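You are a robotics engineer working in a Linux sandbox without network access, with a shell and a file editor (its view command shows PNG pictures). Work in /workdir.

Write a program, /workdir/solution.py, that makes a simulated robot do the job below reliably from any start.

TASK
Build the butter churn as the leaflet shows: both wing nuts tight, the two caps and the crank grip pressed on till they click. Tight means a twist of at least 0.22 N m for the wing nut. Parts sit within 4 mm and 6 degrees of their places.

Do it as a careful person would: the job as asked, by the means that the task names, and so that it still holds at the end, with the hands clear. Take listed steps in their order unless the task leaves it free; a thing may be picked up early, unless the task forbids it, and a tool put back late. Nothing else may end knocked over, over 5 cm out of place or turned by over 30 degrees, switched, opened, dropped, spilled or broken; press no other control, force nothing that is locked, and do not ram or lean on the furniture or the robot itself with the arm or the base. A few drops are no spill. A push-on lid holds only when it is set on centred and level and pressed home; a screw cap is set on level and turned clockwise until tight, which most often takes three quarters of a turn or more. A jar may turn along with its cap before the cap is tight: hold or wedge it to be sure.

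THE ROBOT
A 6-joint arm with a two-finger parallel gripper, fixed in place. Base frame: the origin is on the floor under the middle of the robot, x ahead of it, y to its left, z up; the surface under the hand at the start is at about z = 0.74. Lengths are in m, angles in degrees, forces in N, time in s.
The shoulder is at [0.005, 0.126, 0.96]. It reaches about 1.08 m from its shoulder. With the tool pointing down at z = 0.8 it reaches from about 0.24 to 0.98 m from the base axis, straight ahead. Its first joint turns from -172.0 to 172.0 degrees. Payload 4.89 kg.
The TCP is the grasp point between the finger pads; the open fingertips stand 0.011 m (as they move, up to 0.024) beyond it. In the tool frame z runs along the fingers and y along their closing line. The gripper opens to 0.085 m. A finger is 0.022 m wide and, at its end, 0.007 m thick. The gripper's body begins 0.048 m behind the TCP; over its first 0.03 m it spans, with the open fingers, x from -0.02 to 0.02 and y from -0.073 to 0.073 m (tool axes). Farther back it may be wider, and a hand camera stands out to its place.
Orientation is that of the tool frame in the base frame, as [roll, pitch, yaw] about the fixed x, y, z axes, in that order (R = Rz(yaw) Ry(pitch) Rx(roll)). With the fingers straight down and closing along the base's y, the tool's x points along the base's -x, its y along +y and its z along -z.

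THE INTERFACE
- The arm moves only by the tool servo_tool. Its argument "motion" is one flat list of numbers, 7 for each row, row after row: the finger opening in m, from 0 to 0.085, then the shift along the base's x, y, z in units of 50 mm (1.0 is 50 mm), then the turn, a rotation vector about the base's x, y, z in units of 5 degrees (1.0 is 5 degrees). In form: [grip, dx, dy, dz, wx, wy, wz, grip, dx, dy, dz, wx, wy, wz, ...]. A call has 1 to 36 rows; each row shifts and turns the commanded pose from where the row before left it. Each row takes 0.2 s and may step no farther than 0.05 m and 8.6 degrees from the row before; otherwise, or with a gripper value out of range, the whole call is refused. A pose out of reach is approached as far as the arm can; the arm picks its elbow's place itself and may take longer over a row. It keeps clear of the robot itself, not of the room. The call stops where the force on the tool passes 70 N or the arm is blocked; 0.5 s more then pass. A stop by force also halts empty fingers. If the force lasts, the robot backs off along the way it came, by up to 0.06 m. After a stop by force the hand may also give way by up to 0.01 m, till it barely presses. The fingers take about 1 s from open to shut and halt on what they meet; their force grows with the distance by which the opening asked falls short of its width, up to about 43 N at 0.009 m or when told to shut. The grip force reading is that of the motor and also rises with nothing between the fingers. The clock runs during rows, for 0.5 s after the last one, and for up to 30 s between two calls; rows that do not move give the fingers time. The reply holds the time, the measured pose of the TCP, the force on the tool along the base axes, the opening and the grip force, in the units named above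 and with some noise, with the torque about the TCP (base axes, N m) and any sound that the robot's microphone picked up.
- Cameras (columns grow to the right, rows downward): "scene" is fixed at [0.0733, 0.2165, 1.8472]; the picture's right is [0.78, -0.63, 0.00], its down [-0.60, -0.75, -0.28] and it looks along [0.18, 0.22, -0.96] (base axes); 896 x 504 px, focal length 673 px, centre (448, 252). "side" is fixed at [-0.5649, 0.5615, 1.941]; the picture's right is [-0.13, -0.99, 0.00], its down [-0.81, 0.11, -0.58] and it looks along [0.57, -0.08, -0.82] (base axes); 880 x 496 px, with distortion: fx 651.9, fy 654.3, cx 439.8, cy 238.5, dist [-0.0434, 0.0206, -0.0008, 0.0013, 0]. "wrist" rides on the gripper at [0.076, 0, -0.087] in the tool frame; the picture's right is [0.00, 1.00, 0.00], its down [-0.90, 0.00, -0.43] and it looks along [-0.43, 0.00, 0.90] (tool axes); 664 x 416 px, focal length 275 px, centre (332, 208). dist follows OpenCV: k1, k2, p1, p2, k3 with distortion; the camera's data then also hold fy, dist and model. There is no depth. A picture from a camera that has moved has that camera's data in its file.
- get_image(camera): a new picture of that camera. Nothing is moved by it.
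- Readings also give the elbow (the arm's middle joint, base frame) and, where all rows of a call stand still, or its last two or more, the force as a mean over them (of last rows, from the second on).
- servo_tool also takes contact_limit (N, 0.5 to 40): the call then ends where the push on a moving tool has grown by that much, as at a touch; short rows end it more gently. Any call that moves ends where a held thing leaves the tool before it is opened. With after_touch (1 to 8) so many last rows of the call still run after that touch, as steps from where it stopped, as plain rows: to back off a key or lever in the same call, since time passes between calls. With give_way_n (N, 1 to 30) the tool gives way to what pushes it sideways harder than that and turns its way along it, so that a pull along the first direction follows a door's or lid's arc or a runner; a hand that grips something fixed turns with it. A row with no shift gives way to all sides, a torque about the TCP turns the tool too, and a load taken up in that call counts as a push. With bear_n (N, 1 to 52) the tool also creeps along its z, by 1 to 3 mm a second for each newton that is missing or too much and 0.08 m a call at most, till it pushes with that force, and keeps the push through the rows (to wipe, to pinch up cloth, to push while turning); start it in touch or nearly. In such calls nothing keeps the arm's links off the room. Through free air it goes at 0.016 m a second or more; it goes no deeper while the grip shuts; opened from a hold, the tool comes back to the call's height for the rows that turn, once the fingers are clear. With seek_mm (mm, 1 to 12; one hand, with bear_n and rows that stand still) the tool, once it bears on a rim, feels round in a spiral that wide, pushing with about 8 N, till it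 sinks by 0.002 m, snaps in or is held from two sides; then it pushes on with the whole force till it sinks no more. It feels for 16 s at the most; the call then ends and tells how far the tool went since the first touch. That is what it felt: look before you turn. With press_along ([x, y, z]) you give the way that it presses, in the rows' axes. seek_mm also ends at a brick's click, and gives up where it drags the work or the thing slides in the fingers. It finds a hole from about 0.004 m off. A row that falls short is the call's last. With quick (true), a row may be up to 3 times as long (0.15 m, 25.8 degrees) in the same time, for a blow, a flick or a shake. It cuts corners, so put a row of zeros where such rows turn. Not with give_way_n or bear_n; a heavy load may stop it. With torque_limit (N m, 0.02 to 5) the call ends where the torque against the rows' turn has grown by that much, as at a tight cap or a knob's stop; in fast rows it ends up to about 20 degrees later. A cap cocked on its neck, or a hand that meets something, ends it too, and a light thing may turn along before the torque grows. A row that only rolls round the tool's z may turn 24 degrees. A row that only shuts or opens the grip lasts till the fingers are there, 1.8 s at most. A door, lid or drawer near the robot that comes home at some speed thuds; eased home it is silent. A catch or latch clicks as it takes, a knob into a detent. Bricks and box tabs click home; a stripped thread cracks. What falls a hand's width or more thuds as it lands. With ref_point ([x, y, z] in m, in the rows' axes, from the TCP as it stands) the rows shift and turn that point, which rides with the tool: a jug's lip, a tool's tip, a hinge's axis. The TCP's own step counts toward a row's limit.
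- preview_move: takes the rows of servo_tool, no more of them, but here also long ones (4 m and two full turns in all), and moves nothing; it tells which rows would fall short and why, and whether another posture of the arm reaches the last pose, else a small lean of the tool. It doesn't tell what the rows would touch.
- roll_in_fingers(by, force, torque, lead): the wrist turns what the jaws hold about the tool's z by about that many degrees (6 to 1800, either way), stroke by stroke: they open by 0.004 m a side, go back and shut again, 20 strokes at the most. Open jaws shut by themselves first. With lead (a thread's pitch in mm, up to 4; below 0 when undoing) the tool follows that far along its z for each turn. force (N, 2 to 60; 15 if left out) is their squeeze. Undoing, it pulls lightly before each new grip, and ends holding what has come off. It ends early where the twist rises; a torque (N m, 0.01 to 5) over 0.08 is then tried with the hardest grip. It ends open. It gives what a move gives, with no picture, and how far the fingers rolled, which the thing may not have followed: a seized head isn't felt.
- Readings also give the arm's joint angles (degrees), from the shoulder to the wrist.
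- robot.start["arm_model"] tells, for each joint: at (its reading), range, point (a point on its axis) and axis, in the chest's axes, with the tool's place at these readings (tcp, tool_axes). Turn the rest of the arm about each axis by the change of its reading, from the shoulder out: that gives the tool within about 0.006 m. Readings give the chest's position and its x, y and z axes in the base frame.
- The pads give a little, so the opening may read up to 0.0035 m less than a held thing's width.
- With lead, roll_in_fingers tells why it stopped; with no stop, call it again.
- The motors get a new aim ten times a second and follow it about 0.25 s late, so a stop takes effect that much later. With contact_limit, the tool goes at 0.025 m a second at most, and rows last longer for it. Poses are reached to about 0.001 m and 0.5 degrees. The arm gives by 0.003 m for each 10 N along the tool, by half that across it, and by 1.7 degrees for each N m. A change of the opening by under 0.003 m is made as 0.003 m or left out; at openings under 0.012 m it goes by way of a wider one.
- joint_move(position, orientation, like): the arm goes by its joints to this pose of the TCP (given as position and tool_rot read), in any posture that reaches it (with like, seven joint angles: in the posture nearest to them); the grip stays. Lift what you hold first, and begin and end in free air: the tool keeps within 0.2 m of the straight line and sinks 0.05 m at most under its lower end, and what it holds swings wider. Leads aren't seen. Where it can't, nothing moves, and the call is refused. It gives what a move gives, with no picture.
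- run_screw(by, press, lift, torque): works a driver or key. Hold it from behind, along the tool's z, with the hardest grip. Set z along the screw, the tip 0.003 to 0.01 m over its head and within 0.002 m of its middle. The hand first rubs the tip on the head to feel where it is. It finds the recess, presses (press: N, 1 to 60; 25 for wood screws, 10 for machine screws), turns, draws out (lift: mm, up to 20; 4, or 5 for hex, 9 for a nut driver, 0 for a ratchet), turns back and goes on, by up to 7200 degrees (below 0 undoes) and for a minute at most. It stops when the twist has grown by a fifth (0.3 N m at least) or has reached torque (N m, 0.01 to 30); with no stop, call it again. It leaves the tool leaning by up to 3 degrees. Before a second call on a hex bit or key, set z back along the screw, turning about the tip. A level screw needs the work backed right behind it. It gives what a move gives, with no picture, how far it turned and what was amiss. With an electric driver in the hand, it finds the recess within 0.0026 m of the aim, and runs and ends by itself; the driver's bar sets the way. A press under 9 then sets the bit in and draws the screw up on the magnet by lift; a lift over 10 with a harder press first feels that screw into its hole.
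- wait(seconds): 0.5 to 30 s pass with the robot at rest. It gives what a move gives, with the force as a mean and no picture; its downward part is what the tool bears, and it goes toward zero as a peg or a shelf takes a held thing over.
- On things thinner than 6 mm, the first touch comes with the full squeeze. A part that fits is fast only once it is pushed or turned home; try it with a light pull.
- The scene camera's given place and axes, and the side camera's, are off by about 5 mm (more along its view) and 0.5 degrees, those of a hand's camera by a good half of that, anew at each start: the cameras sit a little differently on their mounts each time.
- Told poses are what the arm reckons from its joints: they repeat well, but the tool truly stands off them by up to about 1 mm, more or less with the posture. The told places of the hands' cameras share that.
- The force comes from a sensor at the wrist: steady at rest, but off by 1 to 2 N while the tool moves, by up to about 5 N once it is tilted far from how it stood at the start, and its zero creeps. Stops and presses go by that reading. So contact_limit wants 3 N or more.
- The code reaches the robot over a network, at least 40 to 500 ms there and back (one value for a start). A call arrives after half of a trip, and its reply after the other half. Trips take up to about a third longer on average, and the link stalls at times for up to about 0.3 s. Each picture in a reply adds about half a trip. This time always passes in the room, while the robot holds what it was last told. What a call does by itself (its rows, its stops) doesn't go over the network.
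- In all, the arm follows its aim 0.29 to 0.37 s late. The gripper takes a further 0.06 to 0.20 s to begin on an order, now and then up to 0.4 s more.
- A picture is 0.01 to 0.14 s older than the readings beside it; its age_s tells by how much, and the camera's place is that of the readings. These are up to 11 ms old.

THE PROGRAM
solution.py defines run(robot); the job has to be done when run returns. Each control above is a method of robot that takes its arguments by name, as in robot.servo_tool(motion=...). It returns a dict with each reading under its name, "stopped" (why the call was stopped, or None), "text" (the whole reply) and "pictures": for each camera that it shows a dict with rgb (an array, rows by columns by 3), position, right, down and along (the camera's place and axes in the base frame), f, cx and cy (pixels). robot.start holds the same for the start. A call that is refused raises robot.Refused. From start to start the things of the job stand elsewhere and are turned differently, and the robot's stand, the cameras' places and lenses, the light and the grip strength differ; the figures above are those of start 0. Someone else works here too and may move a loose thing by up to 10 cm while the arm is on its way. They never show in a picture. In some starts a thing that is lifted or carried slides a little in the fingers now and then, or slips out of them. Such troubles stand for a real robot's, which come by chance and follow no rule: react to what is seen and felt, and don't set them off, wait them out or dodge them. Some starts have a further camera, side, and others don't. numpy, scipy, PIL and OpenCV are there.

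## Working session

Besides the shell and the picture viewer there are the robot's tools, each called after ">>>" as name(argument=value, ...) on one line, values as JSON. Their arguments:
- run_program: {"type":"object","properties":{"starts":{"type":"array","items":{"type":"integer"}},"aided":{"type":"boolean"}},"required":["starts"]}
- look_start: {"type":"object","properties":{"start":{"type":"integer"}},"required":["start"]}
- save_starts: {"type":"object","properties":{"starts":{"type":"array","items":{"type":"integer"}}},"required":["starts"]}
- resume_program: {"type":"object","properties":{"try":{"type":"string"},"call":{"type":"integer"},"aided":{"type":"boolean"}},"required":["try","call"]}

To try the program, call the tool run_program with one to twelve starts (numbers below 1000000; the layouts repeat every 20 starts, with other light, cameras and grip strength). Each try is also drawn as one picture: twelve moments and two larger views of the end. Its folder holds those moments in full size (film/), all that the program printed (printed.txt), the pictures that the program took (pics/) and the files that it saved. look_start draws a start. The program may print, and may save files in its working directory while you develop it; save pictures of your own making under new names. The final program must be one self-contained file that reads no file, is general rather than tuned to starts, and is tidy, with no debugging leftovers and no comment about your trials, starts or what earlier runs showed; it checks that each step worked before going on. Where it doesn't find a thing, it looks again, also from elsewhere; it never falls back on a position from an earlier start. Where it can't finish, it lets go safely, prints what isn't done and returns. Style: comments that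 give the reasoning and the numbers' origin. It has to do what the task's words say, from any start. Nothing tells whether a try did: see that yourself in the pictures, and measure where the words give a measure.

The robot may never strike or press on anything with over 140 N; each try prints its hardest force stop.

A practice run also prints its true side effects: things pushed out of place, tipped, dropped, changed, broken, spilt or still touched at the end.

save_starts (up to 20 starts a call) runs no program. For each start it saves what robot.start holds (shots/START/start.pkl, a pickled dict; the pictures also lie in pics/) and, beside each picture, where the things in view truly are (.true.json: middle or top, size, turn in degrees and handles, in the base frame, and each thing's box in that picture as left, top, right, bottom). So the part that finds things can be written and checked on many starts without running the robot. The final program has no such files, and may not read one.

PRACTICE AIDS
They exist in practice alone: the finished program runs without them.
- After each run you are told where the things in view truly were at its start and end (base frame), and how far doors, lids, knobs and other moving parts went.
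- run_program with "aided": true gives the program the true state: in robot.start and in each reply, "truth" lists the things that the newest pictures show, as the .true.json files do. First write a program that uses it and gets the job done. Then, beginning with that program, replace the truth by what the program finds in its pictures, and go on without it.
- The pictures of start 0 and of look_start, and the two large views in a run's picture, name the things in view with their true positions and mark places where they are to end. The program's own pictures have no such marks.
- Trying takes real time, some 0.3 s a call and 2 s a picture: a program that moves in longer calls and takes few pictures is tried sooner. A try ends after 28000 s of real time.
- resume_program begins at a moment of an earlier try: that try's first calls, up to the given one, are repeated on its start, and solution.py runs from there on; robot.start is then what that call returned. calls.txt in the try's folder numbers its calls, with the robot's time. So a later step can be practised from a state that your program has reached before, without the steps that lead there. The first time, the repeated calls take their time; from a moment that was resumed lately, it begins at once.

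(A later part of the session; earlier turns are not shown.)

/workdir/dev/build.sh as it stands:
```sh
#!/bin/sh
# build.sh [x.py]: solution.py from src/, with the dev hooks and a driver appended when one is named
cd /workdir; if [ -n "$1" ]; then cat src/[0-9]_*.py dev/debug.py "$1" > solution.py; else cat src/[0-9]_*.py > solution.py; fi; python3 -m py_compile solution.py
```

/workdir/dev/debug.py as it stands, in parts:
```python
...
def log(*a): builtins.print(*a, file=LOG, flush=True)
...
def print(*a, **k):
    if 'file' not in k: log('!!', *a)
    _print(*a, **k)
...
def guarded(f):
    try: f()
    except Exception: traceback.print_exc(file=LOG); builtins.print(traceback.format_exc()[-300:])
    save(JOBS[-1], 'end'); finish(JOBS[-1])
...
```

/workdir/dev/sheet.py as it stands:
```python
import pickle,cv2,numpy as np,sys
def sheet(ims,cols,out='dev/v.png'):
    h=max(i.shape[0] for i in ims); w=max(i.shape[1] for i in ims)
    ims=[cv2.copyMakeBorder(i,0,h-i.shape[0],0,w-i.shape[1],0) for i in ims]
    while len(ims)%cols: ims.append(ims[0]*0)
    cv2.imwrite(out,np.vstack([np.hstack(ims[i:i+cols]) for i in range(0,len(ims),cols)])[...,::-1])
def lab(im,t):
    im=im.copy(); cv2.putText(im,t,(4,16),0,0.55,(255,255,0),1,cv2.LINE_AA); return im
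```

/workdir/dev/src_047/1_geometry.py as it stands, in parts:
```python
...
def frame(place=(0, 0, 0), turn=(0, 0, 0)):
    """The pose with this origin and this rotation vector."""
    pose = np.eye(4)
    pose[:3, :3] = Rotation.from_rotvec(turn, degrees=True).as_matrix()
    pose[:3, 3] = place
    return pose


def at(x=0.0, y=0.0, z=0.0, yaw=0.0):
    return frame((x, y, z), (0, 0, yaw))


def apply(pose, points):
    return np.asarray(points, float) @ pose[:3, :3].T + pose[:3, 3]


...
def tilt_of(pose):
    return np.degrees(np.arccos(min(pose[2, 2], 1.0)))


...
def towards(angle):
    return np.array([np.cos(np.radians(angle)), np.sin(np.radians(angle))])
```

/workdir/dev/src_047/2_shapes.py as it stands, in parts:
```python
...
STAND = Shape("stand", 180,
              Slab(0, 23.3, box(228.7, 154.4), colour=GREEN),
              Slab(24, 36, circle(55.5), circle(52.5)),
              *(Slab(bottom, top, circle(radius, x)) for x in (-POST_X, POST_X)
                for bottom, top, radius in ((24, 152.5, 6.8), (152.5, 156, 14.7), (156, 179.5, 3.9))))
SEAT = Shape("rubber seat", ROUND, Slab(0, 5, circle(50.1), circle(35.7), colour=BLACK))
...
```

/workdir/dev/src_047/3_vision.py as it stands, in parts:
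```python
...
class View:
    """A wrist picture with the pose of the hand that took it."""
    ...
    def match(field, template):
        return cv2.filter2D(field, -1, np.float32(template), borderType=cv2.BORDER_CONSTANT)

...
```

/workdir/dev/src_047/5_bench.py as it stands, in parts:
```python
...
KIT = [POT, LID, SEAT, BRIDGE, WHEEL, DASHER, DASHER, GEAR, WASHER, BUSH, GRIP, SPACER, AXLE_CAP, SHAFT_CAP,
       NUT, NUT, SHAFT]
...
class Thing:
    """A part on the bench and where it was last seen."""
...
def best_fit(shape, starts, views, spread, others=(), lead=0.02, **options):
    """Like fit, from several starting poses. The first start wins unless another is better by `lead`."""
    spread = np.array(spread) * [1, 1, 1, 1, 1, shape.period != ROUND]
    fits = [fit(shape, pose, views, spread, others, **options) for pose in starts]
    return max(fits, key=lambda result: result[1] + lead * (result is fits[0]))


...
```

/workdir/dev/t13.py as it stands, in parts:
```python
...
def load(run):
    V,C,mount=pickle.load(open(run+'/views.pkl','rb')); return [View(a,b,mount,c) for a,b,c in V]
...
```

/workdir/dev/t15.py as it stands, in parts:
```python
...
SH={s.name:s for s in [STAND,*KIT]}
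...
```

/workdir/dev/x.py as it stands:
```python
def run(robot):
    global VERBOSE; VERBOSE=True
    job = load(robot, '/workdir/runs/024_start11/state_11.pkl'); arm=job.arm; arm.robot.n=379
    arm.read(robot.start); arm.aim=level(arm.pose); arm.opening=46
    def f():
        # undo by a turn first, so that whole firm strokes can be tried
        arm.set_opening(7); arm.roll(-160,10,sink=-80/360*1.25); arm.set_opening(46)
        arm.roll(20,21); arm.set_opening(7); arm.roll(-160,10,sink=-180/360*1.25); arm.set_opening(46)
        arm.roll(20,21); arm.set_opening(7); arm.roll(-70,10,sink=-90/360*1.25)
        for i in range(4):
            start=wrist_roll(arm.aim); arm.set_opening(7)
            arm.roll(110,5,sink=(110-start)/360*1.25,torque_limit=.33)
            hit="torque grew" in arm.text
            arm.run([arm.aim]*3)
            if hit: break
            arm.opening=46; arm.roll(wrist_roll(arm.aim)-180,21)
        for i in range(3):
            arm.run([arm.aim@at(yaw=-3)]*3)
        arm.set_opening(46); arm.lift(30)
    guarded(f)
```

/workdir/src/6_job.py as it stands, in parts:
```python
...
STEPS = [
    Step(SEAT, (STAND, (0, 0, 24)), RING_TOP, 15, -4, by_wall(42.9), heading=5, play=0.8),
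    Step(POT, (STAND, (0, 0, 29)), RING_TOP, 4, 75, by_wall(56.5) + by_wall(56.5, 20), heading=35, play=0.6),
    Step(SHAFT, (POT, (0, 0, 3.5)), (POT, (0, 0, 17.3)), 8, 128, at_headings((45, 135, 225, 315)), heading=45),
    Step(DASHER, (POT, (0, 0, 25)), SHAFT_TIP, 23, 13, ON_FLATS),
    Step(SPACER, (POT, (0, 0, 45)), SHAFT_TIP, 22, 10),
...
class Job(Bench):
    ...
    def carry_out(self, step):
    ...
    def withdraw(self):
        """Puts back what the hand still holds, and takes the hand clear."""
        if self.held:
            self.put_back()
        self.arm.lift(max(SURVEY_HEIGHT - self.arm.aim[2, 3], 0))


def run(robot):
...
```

>>> run_program(starts=[0,5,16,1,3,8,11,14], aided=true)

```text
start 0: the program ran to its end; ended at 161 s after 65 calls; force stops 0; side effects: none; picture: runs/051_start0/film.png
truly, at the start (base frame, m): churn stand middle [0.273, 0.418, 0.83], turned -34.0 degrees; rubber seat middle [0.174, 0.703, 0.754], turned -31.0 degrees; churn pot middle [0.042, 0.778, 0.796], turned -31.0 degrees; square shaft middle [0.098, 0.51, 0.83], turned -31.0 degrees; wooden dasher middle [0.035, 0.56, 0.754], turned -31.0 degrees; wooden dasher middle [0.114, 0.613, 0.754], turned -31.0 degrees; wooden spacer middle [0.359, 0.209, 0.754], turned -43.0 degrees; splash lid middle [-0.044, 0.642, 0.754], turned -31.0 degrees; churn bridge middle [0.587, 0.285, 0.777], turned -43.0 degrees; flanged bush middle [0.403, 0.256, 0.75], turned -43.0 degrees; small gear middle [0.41, 0.161, 0.756], turned -43.0 degrees; thrust washer middle [0.454, 0.209, 0.754], turned -43.0 degrees; crank wheel middle [0.519, 0.08, 0.761], turned -43.0 degrees; wing nut middle [0.458, 0.308, 0.753], turned 27.0 degrees; wing nut middle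 [0.51, 0.273, 0.753], turned 27.0 degrees; shaft cap middle [0.506, 0.181, 0.751], turned -43.0 degrees
truly, at the end (base frame, m): churn stand middle [0.272, 0.416, 0.83], turned -35.0 degrees; rubber seat middle [0.272, 0.416, 0.766], turned -133.0 degrees; churn pot middle [0.042, 0.778, 0.796], turned -31.0 degrees; square shaft middle [0.098, 0.51, 0.83], turned -31.0 degrees; wooden dasher middle [0.035, 0.56, 0.754], turned -31.0 degrees; wooden dasher middle [0.114, 0.613, 0.754], turned -31.0 degrees; wooden spacer middle [0.359, 0.209, 0.754], turned -43.0 degrees; splash lid middle [-0.044, 0.642, 0.754], turned -31.0 degrees; churn bridge middle [0.587, 0.285, 0.777], turned -43.0 degrees; flanged bush middle [0.403, 0.256, 0.75], turned -43.0 degrees; small gear middle [0.41, 0.161, 0.756], turned -43.0 degrees; thrust washer middle [0.454, 0.209, 0.754], turned -43.0 degrees; crank wheel middle [0.519, 0.08, 0.761], turned -43.0 degrees; wing nut middle [0.458, 0.308, 0.753], turned 27.0 degrees; wing nut middle [0.51, 0.273, 0.753], turned 27.0 degrees; shaft cap middle [0.506, 0.181, 0.751], turned -43.0 degrees
DROP rubber seat off 107 up 175
The rubber seat: a move was cut short (test drop).
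seat done

start 5: the program ran to its end; ended at 182 s after 75 calls; force stops 0; side effects: none; picture: runs/051_start5/film.png
truly, at the start (base frame, m): churn stand middle [0.439, 0.519, 0.83], turned -29.0 degrees; rubber seat middle [0.332, 0.738, 0.754], turned -42.0 degrees; churn pot middle [0.215, 0.866, 0.796], turned -43.0 degrees; square shaft middle [0.22, 0.563, 0.83], turned -42.0 degrees; wooden dasher middle [0.167, 0.624, 0.754], turned -42.0 degrees; wooden dasher middle [0.255, 0.662, 0.754], turned -42.0 degrees; wooden spacer middle [0.49, 0.279, 0.754], turned -52.0 degrees; splash lid middle [0.106, 0.721, 0.754], turned -42.0 degrees; churn bridge middle [0.8, 0.362, 0.773], turned 144.0 degrees; flanged bush middle [0.541, 0.319, 0.75], turned -52.0 degrees; small gear middle [0.533, 0.224, 0.756], turned -52.0 degrees; thrust washer middle [0.585, 0.264, 0.754], turned -52.0 degrees; crank wheel middle [0.628, 0.127, 0.761], turned -52.0 degrees; wing nut middle [0.604, 0.362, 0.753], turned 18.0 degrees; wing nut middle [0.65, 0.319, 0.753], turned 18.0 degrees; shaft cap middle [0.632, 0.229, 0.751], turned -52.0 degrees
truly, at the end (base frame, m): churn stand middle [0.439, 0.519, 0.83], turned -29.0 degrees; rubber seat middle [0.439, 0.519, 0.766], turned 178.0 degrees; churn pot middle [0.215, 0.866, 0.796], turned -43.0 degrees; square shaft middle [0.22, 0.563, 0.83], turned -42.0 degrees; wooden dasher middle [0.167, 0.624, 0.754], turned -42.0 degrees; wooden dasher middle [0.255, 0.662, 0.754], turned -42.0 degrees; wooden spacer middle [0.49, 0.279, 0.754], turned -52.0 degrees; splash lid middle [0.106, 0.721, 0.754], turned -42.0 degrees; churn bridge middle [0.8, 0.362, 0.773], turned 144.0 degrees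; flanged bush middle [0.541, 0.319, 0.75], turned -52.0 degrees; small gear middle [0.533, 0.224, 0.756], turned -52.0 degrees; thrust washer middle [0.585, 0.264, 0.754], turned -52.0 degrees; crank wheel middle [0.628, 0.127, 0.761], turned -52.0 degrees; wing nut middle [0.604, 0.362, 0.753], turned 18.0 degrees; wing nut middle [0.65, 0.319, 0.753], turned 18.0 degrees; shaft cap middle [0.632, 0.229, 0.751], turned -52.0 degrees
DROP rubber seat off 0 up 147
The rubber seat: the hand met something on its way down.
The rubber seat: it is not seen on its seat.
seat done

start 16: the program ran to its end; ended at 187 s after 69 calls; force stops 0; side effects: none; picture: runs/051_start16/film.png
truly, at the start (base frame, m): churn stand middle [0.363, 0.368, 0.83], turned -57.0 degrees; rubber seat middle [0.245, 0.58, 0.754], turned -42.0 degrees; churn pot middle [0.147, 0.692, 0.796], turned -15.0 degrees; square shaft middle [0.133, 0.406, 0.83], turned -42.0 degrees; wooden dasher middle [0.08, 0.467, 0.754], turned -42.0 degrees; wooden dasher middle [0.169, 0.504, 0.754], turned -42.0 degrees; wooden spacer middle [0.426, 0.143, 0.754], turned -47.0 degrees; splash lid middle [0.019, 0.563, 0.754], turned -42.0 degrees; churn bridge middle [0.66, 0.202, 0.777], turned -47.0 degrees; flanged bush middle [0.474, 0.187, 0.75], turned -47.0 degrees; small gear middle [0.473, 0.092, 0.756], turned -47.0 degrees; thrust washer middle [0.521, 0.136, 0.754], turned -47.0 degrees; crank wheel middle [0.576, 0.002, 0.761], turned -47.0 degrees; wing nut middle [0.532, 0.234, 0.753], turned 23.0 degrees; wing nut middle [0.582, 0.195, 0.753], turned 23.0 degrees; shaft cap middle [0.571, 0.104, 0.751], turned -47.0 degrees
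truly, at the end (base frame, m): churn stand middle [0.363, 0.368, 0.83], turned -57.0 degrees; rubber seat middle [0.363, 0.368, 0.766], turned -20.0 degrees; churn pot middle [0.147, 0.692, 0.796], turned -15.0 degrees; square shaft middle [0.133, 0.406, 0.83], turned -42.0 degrees; wooden dasher middle [0.08, 0.467, 0.754], turned -42.0 degrees; wooden dasher middle [0.169, 0.504, 0.754], turned -42.0 degrees; wooden spacer middle [0.426, 0.143, 0.754], turned -47.0 degrees; splash lid middle [0.019, 0.563, 0.754], turned -42.0 degrees; churn bridge middle [0.66, 0.202, 0.777], turned -47.0 degrees; flanged bush middle [0.474, 0.187, 0.75], turned -47.0 degrees; small gear middle [0.473, 0.092, 0.756], turned -47.0 degrees; thrust washer middle [0.521, 0.136, 0.754], turned -47.0 degrees; crank wheel middle [0.576, 0.002, 0.761], turned -47.0 degrees; wing nut middle [0.532, 0.234, 0.753], turned 23.0 degrees; wing nut middle [0.582, 0.195, 0.753], turned 23.0 degrees; shaft cap middle [0.571, 0.104, 0.751], turned -47.0 degrees
DROP rubber seat off 70 up 176
The rubber seat: a move was cut short (test drop).
seat done

start 1: the program ran to its end; ended at 216 s after 76 calls; force stops 0; side effects: none; picture: runs/051_start1/film.png
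truly, at the start (base frame, m): churn stand middle [0.343, 0.44, 0.83], turned -44.0 degrees; rubber seat middle [0.248, 0.658, 0.754], turned -42.0 degrees; churn pot middle [0.133, 0.757, 0.796], turned -42.0 degrees; square shaft middle [0.136, 0.483, 0.83], turned -42.0 degrees; wooden dasher middle [0.084, 0.544, 0.754], turned -42.0 degrees; wooden dasher middle [0.172, 0.581, 0.754], turned -42.0 degrees; wooden spacer middle [0.41, 0.19, 0.754], turned -40.0 degrees; splash lid middle [0.023, 0.641, 0.754], turned -42.0 degrees; churn bridge middle [0.74, 0.284, 0.776], turned 59.0 degrees; flanged bush middle [0.452, 0.24, 0.75], turned -40.0 degrees; small gear middle [0.464, 0.145, 0.756], turned -40.0 degrees; thrust washer middle [0.506, 0.195, 0.754], turned -40.0 degrees; crank wheel middle [0.577, 0.07, 0.761], turned -40.0 degrees; wing nut middle [0.504, 0.294, 0.753], turned 30.0 degrees; wing nut middle [0.558, 0.262, 0.753], turned 30.0 degrees; shaft cap middle [0.559, 0.17, 0.751], turned -40.0 degrees
truly, at the end (base frame, m): churn stand middle [0.343, 0.44, 0.83], turned -44.0 degrees; rubber seat middle [0.342, 0.44, 0.766], turned 161.0 degrees; churn pot middle [0.133, 0.757, 0.796], turned -42.0 degrees; square shaft middle [0.136, 0.483, 0.83], turned -42.0 degrees; wooden dasher middle [0.084, 0.544, 0.754], turned -42.0 degrees; wooden dasher middle [0.172, 0.581, 0.754], turned -42.0 degrees; wooden spacer middle [0.41, 0.19, 0.754], turned -40.0 degrees; splash lid middle [0.023, 0.641, 0.754], turned -42.0 degrees; churn bridge middle [0.74, 0.284, 0.776], turned 59.0 degrees; flanged bush middle [0.452, 0.24, 0.75], turned -40.0 degrees; small gear middle [0.464, 0.145, 0.756], turned -40.0 degrees; thrust washer middle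 [0.506, 0.195, 0.754], turned -40.0 degrees; crank wheel middle [0.577, 0.07, 0.761], turned -40.0 degrees; wing nut middle [0.504, 0.294, 0.753], turned 30.0 degrees; wing nut middle [0.558, 0.262, 0.753], turned 30.0 degrees; shaft cap middle [0.559, 0.17, 0.751], turned -40.0 degrees
DROP rubber seat off 0 up 105
The rubber seat: the hand met something on its way down.
The rubber seat: it is not seen on its seat.
seat done

start 3: the program ran to its end; ended at 200 s after 66 calls; force stops 0; side effects: none; picture: runs/051_start3/film.png
truly, at the start (base frame, m): churn stand middle [0.474, 0.486, 0.83], turned -49.0 degrees; rubber seat middle [0.397, 0.726, 0.754], turned -43.0 degrees; churn pot middle [0.254, 0.824, 0.796], turned 136.0 degrees; square shaft middle [0.281, 0.553, 0.83], turned -43.0 degrees; wooden dasher middle [0.23, 0.616, 0.754], turned -43.0 degrees; wooden dasher middle [0.319, 0.651, 0.754], turned -43.0 degrees; wooden spacer middle [0.557, 0.317, 0.754], turned -52.0 degrees; splash lid middle [0.171, 0.713, 0.754], turned -43.0 degrees; churn bridge middle [0.855, 0.362, 0.777], turned 142.0 degrees; flanged bush middle [0.609, 0.357, 0.75], turned -52.0 degrees; small gear middle [0.6, 0.262, 0.756], turned -52.0 degrees; thrust washer middle [0.652, 0.302, 0.754], turned -52.0 degrees; crank wheel middle [0.695, 0.164, 0.761], turned -52.0 degrees; wing nut middle [0.671, 0.399, 0.753], turned 18.0 degrees; wing nut middle [0.717, 0.356, 0.753], turned 18.0 degrees; shaft cap middle [0.698, 0.266, 0.751], turned -52.0 degrees
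truly, at the end (base frame, m): churn stand middle [0.474, 0.486, 0.83], turned -49.0 degrees; rubber seat middle [0.474, 0.486, 0.766], turned -103.0 degrees; churn pot middle [0.254, 0.824, 0.796], turned 136.0 degrees; square shaft middle [0.281, 0.553, 0.83], turned -43.0 degrees; wooden dasher middle [0.23, 0.616, 0.754], turned -43.0 degrees; wooden dasher middle [0.319, 0.651, 0.754], turned -43.0 degrees; wooden spacer middle [0.557, 0.317, 0.754], turned -52.0 degrees; splash lid middle [0.171, 0.713, 0.754], turned -43.0 degrees; churn bridge middle [0.855, 0.362, 0.777], turned 142.0 degrees; flanged bush middle [0.609, 0.357, 0.75], turned -52.0 degrees; small gear middle [0.6, 0.262, 0.756], turned -52.0 degrees; thrust washer middle [0.652, 0.302, 0.754], turned -52.0 degrees; crank wheel middle [0.695, 0.164, 0.761], turned -52.0 degrees; wing nut middle [0.671, 0.399, 0.753], turned 18.0 degrees; wing nut middle [0.717, 0.356, 0.753], turned 18.0 degrees; shaft cap middle [0.698, 0.266, 0.751], turned -52.0 degrees
DROP rubber seat off 68 up 174
The rubber seat: a move was cut short (test drop).
seat done

start 8: the program ran to its end; ended at 215 s after 75 calls; force stops 0; side effects: none; picture: runs/051_start8/film.png
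truly, at the start (base frame, m): churn stand middle [0.278, 0.528, 0.83], turned -50.0 degrees; rubber seat middle [0.214, 0.759, 0.754], turned -45.0 degrees; churn pot middle [0.095, 0.878, 0.796], turned 180.0 degrees; square shaft middle [0.094, 0.589, 0.83], turned -45.0 degrees; wooden dasher middle [0.045, 0.653, 0.754], turned -45.0 degrees; wooden dasher middle [0.134, 0.686, 0.754], turned -45.0 degrees; wooden spacer middle [0.395, 0.275, 0.754], turned -38.0 degrees; splash lid middle [-0.012, 0.752, 0.754], turned -45.0 degrees; churn bridge middle [0.657, 0.428, 0.777], turned 122.0 degrees; flanged bush middle [0.434, 0.326, 0.75], turned -38.0 degrees; small gear middle [0.45, 0.232, 0.756], turned -38.0 degrees; thrust washer middle [0.49, 0.284, 0.754], turned -38.0 degrees; crank wheel middle [0.566, 0.161, 0.761], turned -38.0 degrees; wing nut middle [0.484, 0.383, 0.753], turned 32.0 degrees; wing nut middle [0.539, 0.353, 0.753], turned 32.0 degrees; shaft cap middle [0.544, 0.261, 0.751], turned -38.0 degrees
truly, at the end (base frame, m): churn stand middle [0.278, 0.528, 0.83], turned -50.0 degrees; rubber seat middle [0.278, 0.528, 0.766], turned 164.0 degrees; churn pot middle [0.095, 0.878, 0.796], turned 180.0 degrees; square shaft middle [0.094, 0.589, 0.83], turned -45.0 degrees; wooden dasher middle [0.045, 0.653, 0.754], turned -45.0 degrees; wooden dasher middle [0.134, 0.686, 0.754], turned -45.0 degrees; wooden spacer middle [0.395, 0.275, 0.754], turned -38.0 degrees; splash lid middle [-0.012, 0.752, 0.754], turned -45.0 degrees; churn bridge middle [0.657, 0.428, 0.777], turned 122.0 degrees; flanged bush middle [0.434, 0.326, 0.75], turned -38.0 degrees; small gear middle [0.45, 0.232, 0.756], turned -38.0 degrees; thrust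 washer middle [0.49, 0.284, 0.754], turned -38.0 degrees; crank wheel middle [0.566, 0.161, 0.761], turned -38.0 degrees; wing nut middle [0.484, 0.383, 0.753], turned 32.0 degrees; wing nut middle [0.539, 0.353, 0.753], turned 32.0 degrees; shaft cap middle [0.544, 0.261, 0.751], turned -38.0 degrees
DROP rubber seat off 0 up 132
The rubber seat: the hand met something on its way down.
The rubber seat: it is not seen on its seat.
seat done

start 11: the program ran to its end; ended at 191 s after 67 calls; force stops 0; side effects: none; picture: runs/051_start11/film.png
truly, at the start (base frame, m): churn stand middle [0.457, 0.49, 0.83], turned -41.0 degrees; rubber seat middle [0.375, 0.728, 0.754], turned -40.0 degrees; churn pot middle [0.256, 0.823, 0.796], turned -40.0 degrees; square shaft middle [0.269, 0.549, 0.83], turned -40.0 degrees; wooden dasher middle [0.215, 0.609, 0.754], turned -40.0 degrees; wooden dasher middle [0.301, 0.649, 0.754], turned -40.0 degrees; wooden spacer middle [0.486, 0.245, 0.754], turned -47.0 degrees; splash lid middle [0.15, 0.703, 0.754], turned -40.0 degrees; churn bridge middle [0.807, 0.338, 0.774], turned 177.0 degrees; flanged bush middle [0.534, 0.29, 0.75], turned -47.0 degrees; small gear middle [0.534, 0.194, 0.756], turned -47.0 degrees; thrust washer middle [0.582, 0.239, 0.754], turned -47.0 degrees; crank wheel middle [0.638, 0.106, 0.761], turned -47.0 degrees; wing nut middle [0.592, 0.338, 0.753], turned 23.0 degrees; wing nut middle [0.642, 0.299, 0.753], turned 23.0 degrees; shaft cap middle [0.632, 0.208, 0.751], turned -47.0 degrees
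truly, at the end (base frame, m): churn stand middle [0.457, 0.49, 0.83], turned -41.0 degrees; rubber seat middle [0.457, 0.49, 0.766], turned 33.0 degrees; churn pot middle [0.256, 0.823, 0.796], turned -40.0 degrees; square shaft middle [0.269, 0.549, 0.83], turned -40.0 degrees; wooden dasher middle [0.215, 0.609, 0.754], turned -40.0 degrees; wooden dasher middle [0.301, 0.649, 0.754], turned -40.0 degrees; wooden spacer middle [0.486, 0.245, 0.754], turned -47.0 degrees; splash lid middle [0.15, 0.703, 0.754], turned -40.0 degrees; churn bridge middle [0.807, 0.338, 0.774], turned 177.0 degrees; flanged bush middle [0.534, 0.29, 0.75], turned -47.0 degrees; small gear middle [0.534, 0.194, 0.756], turned -47.0 degrees; thrust washer middle [0.582, 0.239, 0.754], turned -47.0 degrees; crank wheel middle [0.638, 0.106, 0.761], turned -47.0 degrees; wing nut middle [0.592, 0.338, 0.753], turned 23.0 degrees; wing nut middle [0.642, 0.299, 0.753], turned 23.0 degrees; shaft cap middle [0.632, 0.208, 0.751], turned -47.0 degrees
DROP rubber seat off 85 up 174
The rubber seat: a move was cut short (test drop).
seat done

start 14: the program ran to its end; ended at 127 s after 47 calls; force stops 0; side effects: none; picture: runs/051_start14/film.png
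truly, at the start (base frame, m): churn stand middle [0.374, 0.592, 0.83], turned -49.0 degrees; rubber seat middle [0.244, 0.806, 0.754], turned -40.0 degrees; churn pot middle [0.125, 0.901, 0.796], turned -40.0 degrees; square shaft middle [0.139, 0.627, 0.83], turned -40.0 degrees; wooden dasher middle [0.084, 0.686, 0.754], turned -40.0 degrees; wooden dasher middle [0.171, 0.727, 0.754], turned -40.0 degrees; wooden spacer middle [0.404, 0.357, 0.754], turned -44.0 degrees; splash lid middle [0.019, 0.78, 0.754], turned -40.0 degrees; churn bridge middle [0.635, 0.428, 0.777], turned -44.0 degrees; flanged bush middle [0.45, 0.404, 0.75], turned -44.0 degrees; small gear middle [0.454, 0.308, 0.756], turned -44.0 degrees; thrust washer middle [0.5, 0.355, 0.754], turned -44.0 degrees; crank wheel middle [0.561, 0.225, 0.761], turned -44.0 degrees; wing nut middle [0.506, 0.454, 0.753], turned 26.0 degrees; wing nut middle [0.557, 0.418, 0.753], turned 26.0 degrees; shaft cap middle [0.551, 0.326, 0.751], turned -44.0 degrees
truly, at the end (base frame, m): churn stand middle [0.374, 0.592, 0.83], turned -49.0 degrees; rubber seat middle [0.372, 0.592, 0.772], turned 170.0 degrees; churn pot middle [0.125, 0.901, 0.796], turned -40.0 degrees; square shaft middle [0.139, 0.627, 0.83], turned -40.0 degrees; wooden dasher middle [0.084, 0.686, 0.754], turned -40.0 degrees; wooden dasher middle [0.171, 0.727, 0.754], turned -40.0 degrees; wooden spacer middle [0.404, 0.357, 0.754], turned -44.0 degrees; splash lid middle [0.019, 0.78, 0.754], turned -40.0 degrees; churn bridge middle [0.635, 0.428, 0.777], turned -44.0 degrees; flanged bush middle [0.45, 0.404, 0.75], turned -44.0 degrees; small gear middle [0.454, 0.308, 0.756], turned -44.0 degrees; thrust washer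 middle [0.5, 0.355, 0.754], turned -44.0 degrees; crank wheel middle [0.561, 0.225, 0.761], turned -44.0 degrees; wing nut middle [0.506, 0.454, 0.753], turned 26.0 degrees; wing nut middle [0.557, 0.418, 0.753], turned 26.0 degrees; shaft cap middle [0.551, 0.326, 0.751], turned -44.0 degrees
DROP rubber seat off 1 up 27
The rubber seat: the hand met something on its way down.
seat done
```

```bash
cd /workdir; sed -n '/#####/,$p' runs/051_start14/log.txt | grep -v "^   #\|or_askew" | cut -c1-170 | tail -14; cd dev; cat > t38.py <<'EOF'
from lib import *
import re
def one(run):
    V,C,mount=pickle.load(open(f'{run}/views.pkl','rb')); view=lambda n:View(V[n][0],V[n][1],mount,V[n][2]); out=[]
    for l in open(run+'/log.txt'):
        m=re.match(r'\s+(\d+) confirm rubber seat v\[(\d+), (\d+)\] ([\d.]+)',l)
        if not m: continue
        n,_,pose,oth,share,seat=C[int(m[1])]; SH={s.name:s for s in [STAND,*KIT]}; others=[Thing(SH[k],p) for k,p in oth]; vs=[view(int(m[2])),view(int(m[3]))]
        top,lean=apply(pose,[0,0,5]),np.degrees(8/60)
        starts=[frame(top,(*lean*towards(a),0))@at(z=-5) for a in range(0,360,60)]
        starts+=[at(z=6)@s for s in starts]
        a,sa=best_fit(SEAT,starts,vs,(2,2,2,4,4,3),others)
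        out.append(f'{run[-13:]} share {share:.2f} d {(pose-seat)[:3,3]} | askew {sa:.2f} d {(a-seat)[:3,3]} tilt {tilt_of(a):.1f}')
    return '\n'.join(out)
if __name__=='__main__':
    from multiprocessing import Pool
    with Pool(2) as p:
        for r in p.map(one,sorted(r for k in ('051','050','047') for r in glob.glob(f'/workdir/runs/{k}_*')),1):
            if r: print(r)
EOF
python t38.py
```

```text
  52 find rubber seat v[10] 0.74 [243.94 806.62 751.35   0.    -0.    -0.  ] d [-0.32 -0.01  0.11  0.   -0.    0.  ]
  53 pick rubber seat v[10, 11] 0.70 [243.92 806.64 751.44   0.    -0.    -0.  ] d [-0.03  0.02  0.09  0.   -0.    0.  ]
  55 pick rubber seat v[11] 0.62 [243.87 806.67 751.4    0.    -0.    -0.  ] d [-0.05  0.03 -0.04  0.   -0.    0.  ]
   short pick 0.2 [0.05 0.35]
  56 check_hold rubber seat v[12] 0.64 [   0.62   42.68  -19.82    0.42    0.51 -104.9 ] d [ 1.1  -0.22  0.24  0.61  0.56  0.  ]
  57 check_hold rubber seat v[12] 0.64 [   0.66   42.71  -19.88    0.46    0.58 -104.9 ] d [ 1.14 -0.19  0.18  0.66  0.63  0.  ]
  58 check_hold rubber seat v[13] 0.65 [   0.33   42.57  -19.55   -0.11    0.77 -104.9 ] d [-0.29 -0.11  0.27 -0.53  0.26 -0.  ]
  59 check_hold rubber seat v[13] 0.64 [   0.3    42.54  -19.52   -0.19    0.77 -104.9 ] d [-0.32 -0.14  0.3  -0.61  0.26 -0.  ]
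  60 line_up stand v[13] 0.62 [373.89 592.42 739.48  -0.     0.   -49.1 ] d [-0.5   0.19  0.71  0.    0.   -0.34]
!! DROP rubber seat off 1 up 27
!! The rubber seat: the hand met something on its way down.
  61 confirm rubber seat v[14, 15] 0.60 [ 372.16  591.05  763.52    0.24    0.13 -148.9 ] d [-1.73 -1.37  0.05  0.24  0.13  0.  ]
!! seat done
== end call 47 real 446 sim clock: 127.2 clicks 0
/047_start600 share 0.63 d [-1.04 -0.68  0.02] | askew 0.66 d [-1.82 -0.57  2.11] tilt 18.1
/047_start601 share 0.60 d [-0.99 -0.16 -0.02] | askew 0.61 d [-0.85 -0.17 -0.79] tilt 0.8
/047_start602 share 0.60 d [-1.24 -0.33 -0.02] | askew 0.63 d [-0.95 -0.33 -1.48] tilt 1.4
/047_start603 share 0.63 d [-1.22 -1.07 -0.05] | askew 0.65 d [-1.11 -0.94 -0.75] tilt 1.1
/047_start604 share 0.61 d [ 0.22 -0.66 -0.12] | askew 0.58 d [ 0.05 -0.62 -0.14] tilt 0.7
/047_start605 share 0.66 d [-0.14 -1.02  0.05] | askew 0.53 d [-1.77 -1.76  7.57] tilt 4.5
/047_start606 share 0.63 d [ 0.09  0.32 -0.  ] | askew 0.62 d [ 0.08  0.35 -0.09] tilt 0.9
/047_start607 share 0.61 d [-0.66 -0.56 -0.05] | askew 0.60 d [-0.7  -0.58 -0.15] tilt 0.4
/047_start608 share 0.69 d [ 0.25  0.03 -0.01] | askew 0.67 d [0.15 0.11 0.3 ] tilt 0.8
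/047_start609 share 0.68 d [ 0.23 -0.19 -0.05] | askew 0.72 d [ 0.5  -0.18 -1.46] tilt 1.5
/047_start611 share 0.60 d [-1.24 -0.69 -0.05] | askew 0.62 d [-1.18 -0.59 -0.61] tilt 1.9
s/050_start10 share 0.68 d [-0.79 -0.75 -0.04] | askew 0.71 d [-0.77 -0.67 -0.96] tilt 1.1
s/050_start13 share 0.62 d [-0.76 -0.5   0.01] | askew 0.61 d [-0.87 -0.53  0.41] tilt 1.1
s/050_start16 share 0.17 d [-1.38  4.04 -0.  ] | askew 0.30 d [-2.04  3.06  5.02] tilt 10.7
s/050_start19 share 0.28 d [-0.75  0.17 -0.02] | askew 0.25 d [-2.43  1.73 14.9 ] tilt 4.5
s/050_start19 share 0.60 d [-0.47 -0.29  0.01] | askew 0.58 d [-0.53 -0.19  0.  ] tilt 1.4
ns/050_start2 share 0.19 d [0.14 3.13 0.01] | askew 0.30 d [-0.36  2.43  5.89] tilt 8.9
ns/050_start2 share 0.61 d [ 0.13  0.53 -0.03] | askew 0.63 d [ 0.26  0.43 -1.27] tilt 2.8
ns/050_start5 share 0.33 d [-0.2  -0.35 -0.01] | askew 0.31 d [-1.6  -0.86  4.98] tilt 15.2
ns/050_start7 share 0.21 d [-0.99  2.11  0.01] | askew 0.32 d [-5.99 -3.32  1.38] tilt 20.5
ns/050_start7 share 0.59 d [ 0.39  0.35 -0.04] | askew 0.56 d [0.3  0.85 3.15] tilt 6.2
ns/051_start0 share 0.62 d [-0.94 -0.33  0.  ] | askew 0.67 d [-0.64 -0.28 -1.61] tilt 2.5
ns/051_start1 share 0.23 d [-0.83  1.88  0.01] | askew 0.31 d [-1.94  1.77  6.37] tilt 3.7
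ns/051_start1 share 0.65 d [-0.87 -1.05 -0.01] | askew 0.66 d [-0.71 -1.   -1.1 ] tilt 1.7
s/051_start11 share 0.65 d [-0.65 -0.5  -0.03] | askew 0.65 d [-0.68 -0.52  0.04] tilt 0.2
s/051_start14 share 0.60 d [-1.73 -1.37  0.05] | askew 0.58 d [-2.52 -1.21  1.49] tilt 3.1
s/051_start16 share 0.53 d [ 0.05  0.94 -0.02] | askew 0.49 d [0.22 1.39 2.28] tilt 7.4
ns/051_start3 share 0.64 d [-0.49  0.16 -0.02] | askew 0.61 d [-0.69  0.18  0.7 ] tilt 0.5
ns/051_start5 share 0.22 d [-2.17  2.68  0.01] | askew 0.34 d [-1.18  1.88  8.59] tilt 6.9
ns/051_start5 share 0.65 d [-0.62 -0.35 -0.02] | askew 0.65 d [-0.63 -0.38 -0.05] tilt 0.5
ns/051_start8 share 0.29 d [-0.7   0.03 -0.03] | askew 0.33 d [-0.27 -0.81  3.33] tilt 9.7
ns/051_start8 share 0.60 d [ 0.18 -0.3  -0.08] | askew 0.58 d [-0.54  0.16  3.39] tilt 4.6
```

```bash
cd /workdir; cat > dev/x10.py <<'EOF'
def run(robot):
    job = load(robot, '/workdir/runs/051_start14/state_end.pkl')
    def f():
        try: job.carry_out(STEPS[1]); print('pot done')
        except Trouble as e: print('GIVEN UP', e)
        job.withdraw()
    guarded(f)
EOF
dev/build.sh dev/x10.py; tail -3 runs/051_start14/calls.txt | cut -c1-150
```

```text
45 125.4 s servo_tool
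46 125.4 s get_image
47 127.2 s servo_tool
```

>>> resume_program(try="051_start14", call=47, aided=true)

```text
start 14: the program ran to its end; ended at 177 s after 23 calls; force stops 0; side effects: none; picture: runs/052_start14/film.png
truly, at the start (base frame, m): churn stand middle [0.374, 0.592, 0.83], turned -49.0 degrees; rubber seat middle [0.244, 0.806, 0.754], turned -40.0 degrees; churn pot middle [0.125, 0.901, 0.796], turned -40.0 degrees; square shaft middle [0.139, 0.627, 0.83], turned -40.0 degrees; wooden dasher middle [0.084, 0.686, 0.754], turned -40.0 degrees; wooden dasher middle [0.171, 0.727, 0.754], turned -40.0 degrees; wooden spacer middle [0.404, 0.357, 0.754], turned -44.0 degrees; splash lid middle [0.019, 0.78, 0.754], turned -40.0 degrees; churn bridge middle [0.635, 0.428, 0.777], turned -44.0 degrees; flanged bush middle [0.45, 0.404, 0.75], turned -44.0 degrees; small gear middle [0.454, 0.308, 0.756], turned -44.0 degrees; thrust washer middle [0.5, 0.355, 0.754], turned -44.0 degrees; crank wheel middle [0.561, 0.225, 0.761], turned -44.0 degrees; wing nut middle [0.506, 0.454, 0.753], turned 26.0 degrees; wing nut middle [0.557, 0.418, 0.753], turned 26.0 degrees; shaft cap middle [0.551, 0.326, 0.751], turned -44.0 degrees
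truly, at the end (base frame, m): churn stand middle [0.374, 0.592, 0.83], turned -49.0 degrees; rubber seat middle [0.374, 0.592, 0.766], turned 170.0 degrees; churn pot middle [0.374, 0.591, 0.821], turned -130.0 degrees; square shaft middle [0.139, 0.627, 0.83], turned -40.0 degrees; wooden dasher middle [0.084, 0.686, 0.754], turned -40.0 degrees; wooden dasher middle [0.171, 0.727, 0.754], turned -40.0 degrees; wooden spacer middle [0.404, 0.357, 0.754], turned -44.0 degrees; splash lid middle [0.019, 0.78, 0.754], turned -40.0 degrees; churn bridge middle [0.635, 0.428, 0.777], turned -44.0 degrees; flanged bush middle [0.45, 0.404, 0.75], turned -44.0 degrees; small gear middle [0.454, 0.308, 0.756], turned -44.0 degrees; thrust washer middle [0.5, 0.355, 0.754], turned -44.0 degrees; crank wheel middle [0.561, 0.225, 0.761], turned -44.0 degrees; wing nut middle [0.506, 0.454, 0.753], turned 26.0 degrees; wing nut middle [0.557, 0.418, 0.753], turned 26.0 degrees; shaft cap middle [0.551, 0.326, 0.751], turned -44.0 degrees
pot done
```

```bash
cd /workdir/dev; for s in 1 2 3 4 5 6 7 8 9 10 11 12; do python dry.py $s 0.03 2>&1 | tail -2 | tr '\n' ' ' | cut -c1-170; echo; done; cd ..; dev/build.sh; rm -rf dev/src_053; cp -r src dev/src_053; awk 'length>120' solution.py; grep -n "open(\|pickle\|truth\|trial\|start [0-9]" solution.py; python -m pyflakes solution.py 2>&1 | head; sed -n 1,30p solution.py; wc solution.py
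```

```text
Given up: the crank won't stay in the leaflet's position. Not built in: nothing. 407 moves 5 s 

Given up: the crank won't stay in the leaflet's position. Not built in: nothing. 402 moves 5 s 

Given up: the hand met something on its way down. Not built in: nothing. 479 moves 5 s 

Given up: a move was cut short (the held thing left the tool). Not built in: nothing. 381 moves 5 s 

Given up: the crank won't stay in the leaflet's position. Not built in: nothing. 408 moves 5 s 

Given up: the crank won't stay in the leaflet's position. Not built in: nothing. 410 moves 5 s 

Given up: the crank won't stay in the leaflet's position. Not built in: nothing. 442 moves 6 s 

Given up: the crank won't stay in the leaflet's position. Not built in: nothing. 399 moves 5 s 

Given up: the crank won't stay in the leaflet's position. Not built in: nothing. 408 moves 5 s 

Given up: the crank won't stay in the leaflet's position. Not built in: nothing. 406 moves 5 s 

Given up: the crank won't stay in the leaflet's position. Not built in: nothing. 399 moves 5 s 

Given up: the crank won't stay in the leaflet's position. Not built in: nothing. 400 moves 5 s 

python3.13: No module named pyflakes
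"""Builds the butter churn of the leaflet, guided by the wrist camera and the wrist's force sensor.

Every part is modelled as a stack of flat slabs. A part is found by matching the model's outline and
colour to pictures from above, and measured by fitting the model's edges to closer pictures. It is
measured again in the fingers, brought onto its seat under a force limit, and looked at once more
after the hand has let go.

Lengths are in mm, angles in degrees, forces in N. A pose is a 4 x 4 matrix. The "hand" frame is the
tool frame turned upright: origin at the TCP, z up along the fingers, y along their closing line and
x the way the wrist camera looks (the hand's "heading").
"""
from copy import copy

import cv2
import numpy as np
from numpy.linalg import inv, norm
from scipy.spatial.transform import Rotation


class Trouble(Exception):
    """A step did not work; the message says how."""


# ---------------------------------------------------------------------------------------- geometry

def frame(place=(0, 0, 0), turn=(0, 0, 0)):
    """The pose with this origin and this rotation vector."""
    pose = np.eye(4)
    pose[:3, :3] = Rotation.from_rotvec(turn, degrees=True).as_matrix()
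    pose[:3, 3] = place
 1476 10552 81055 solution.py
```

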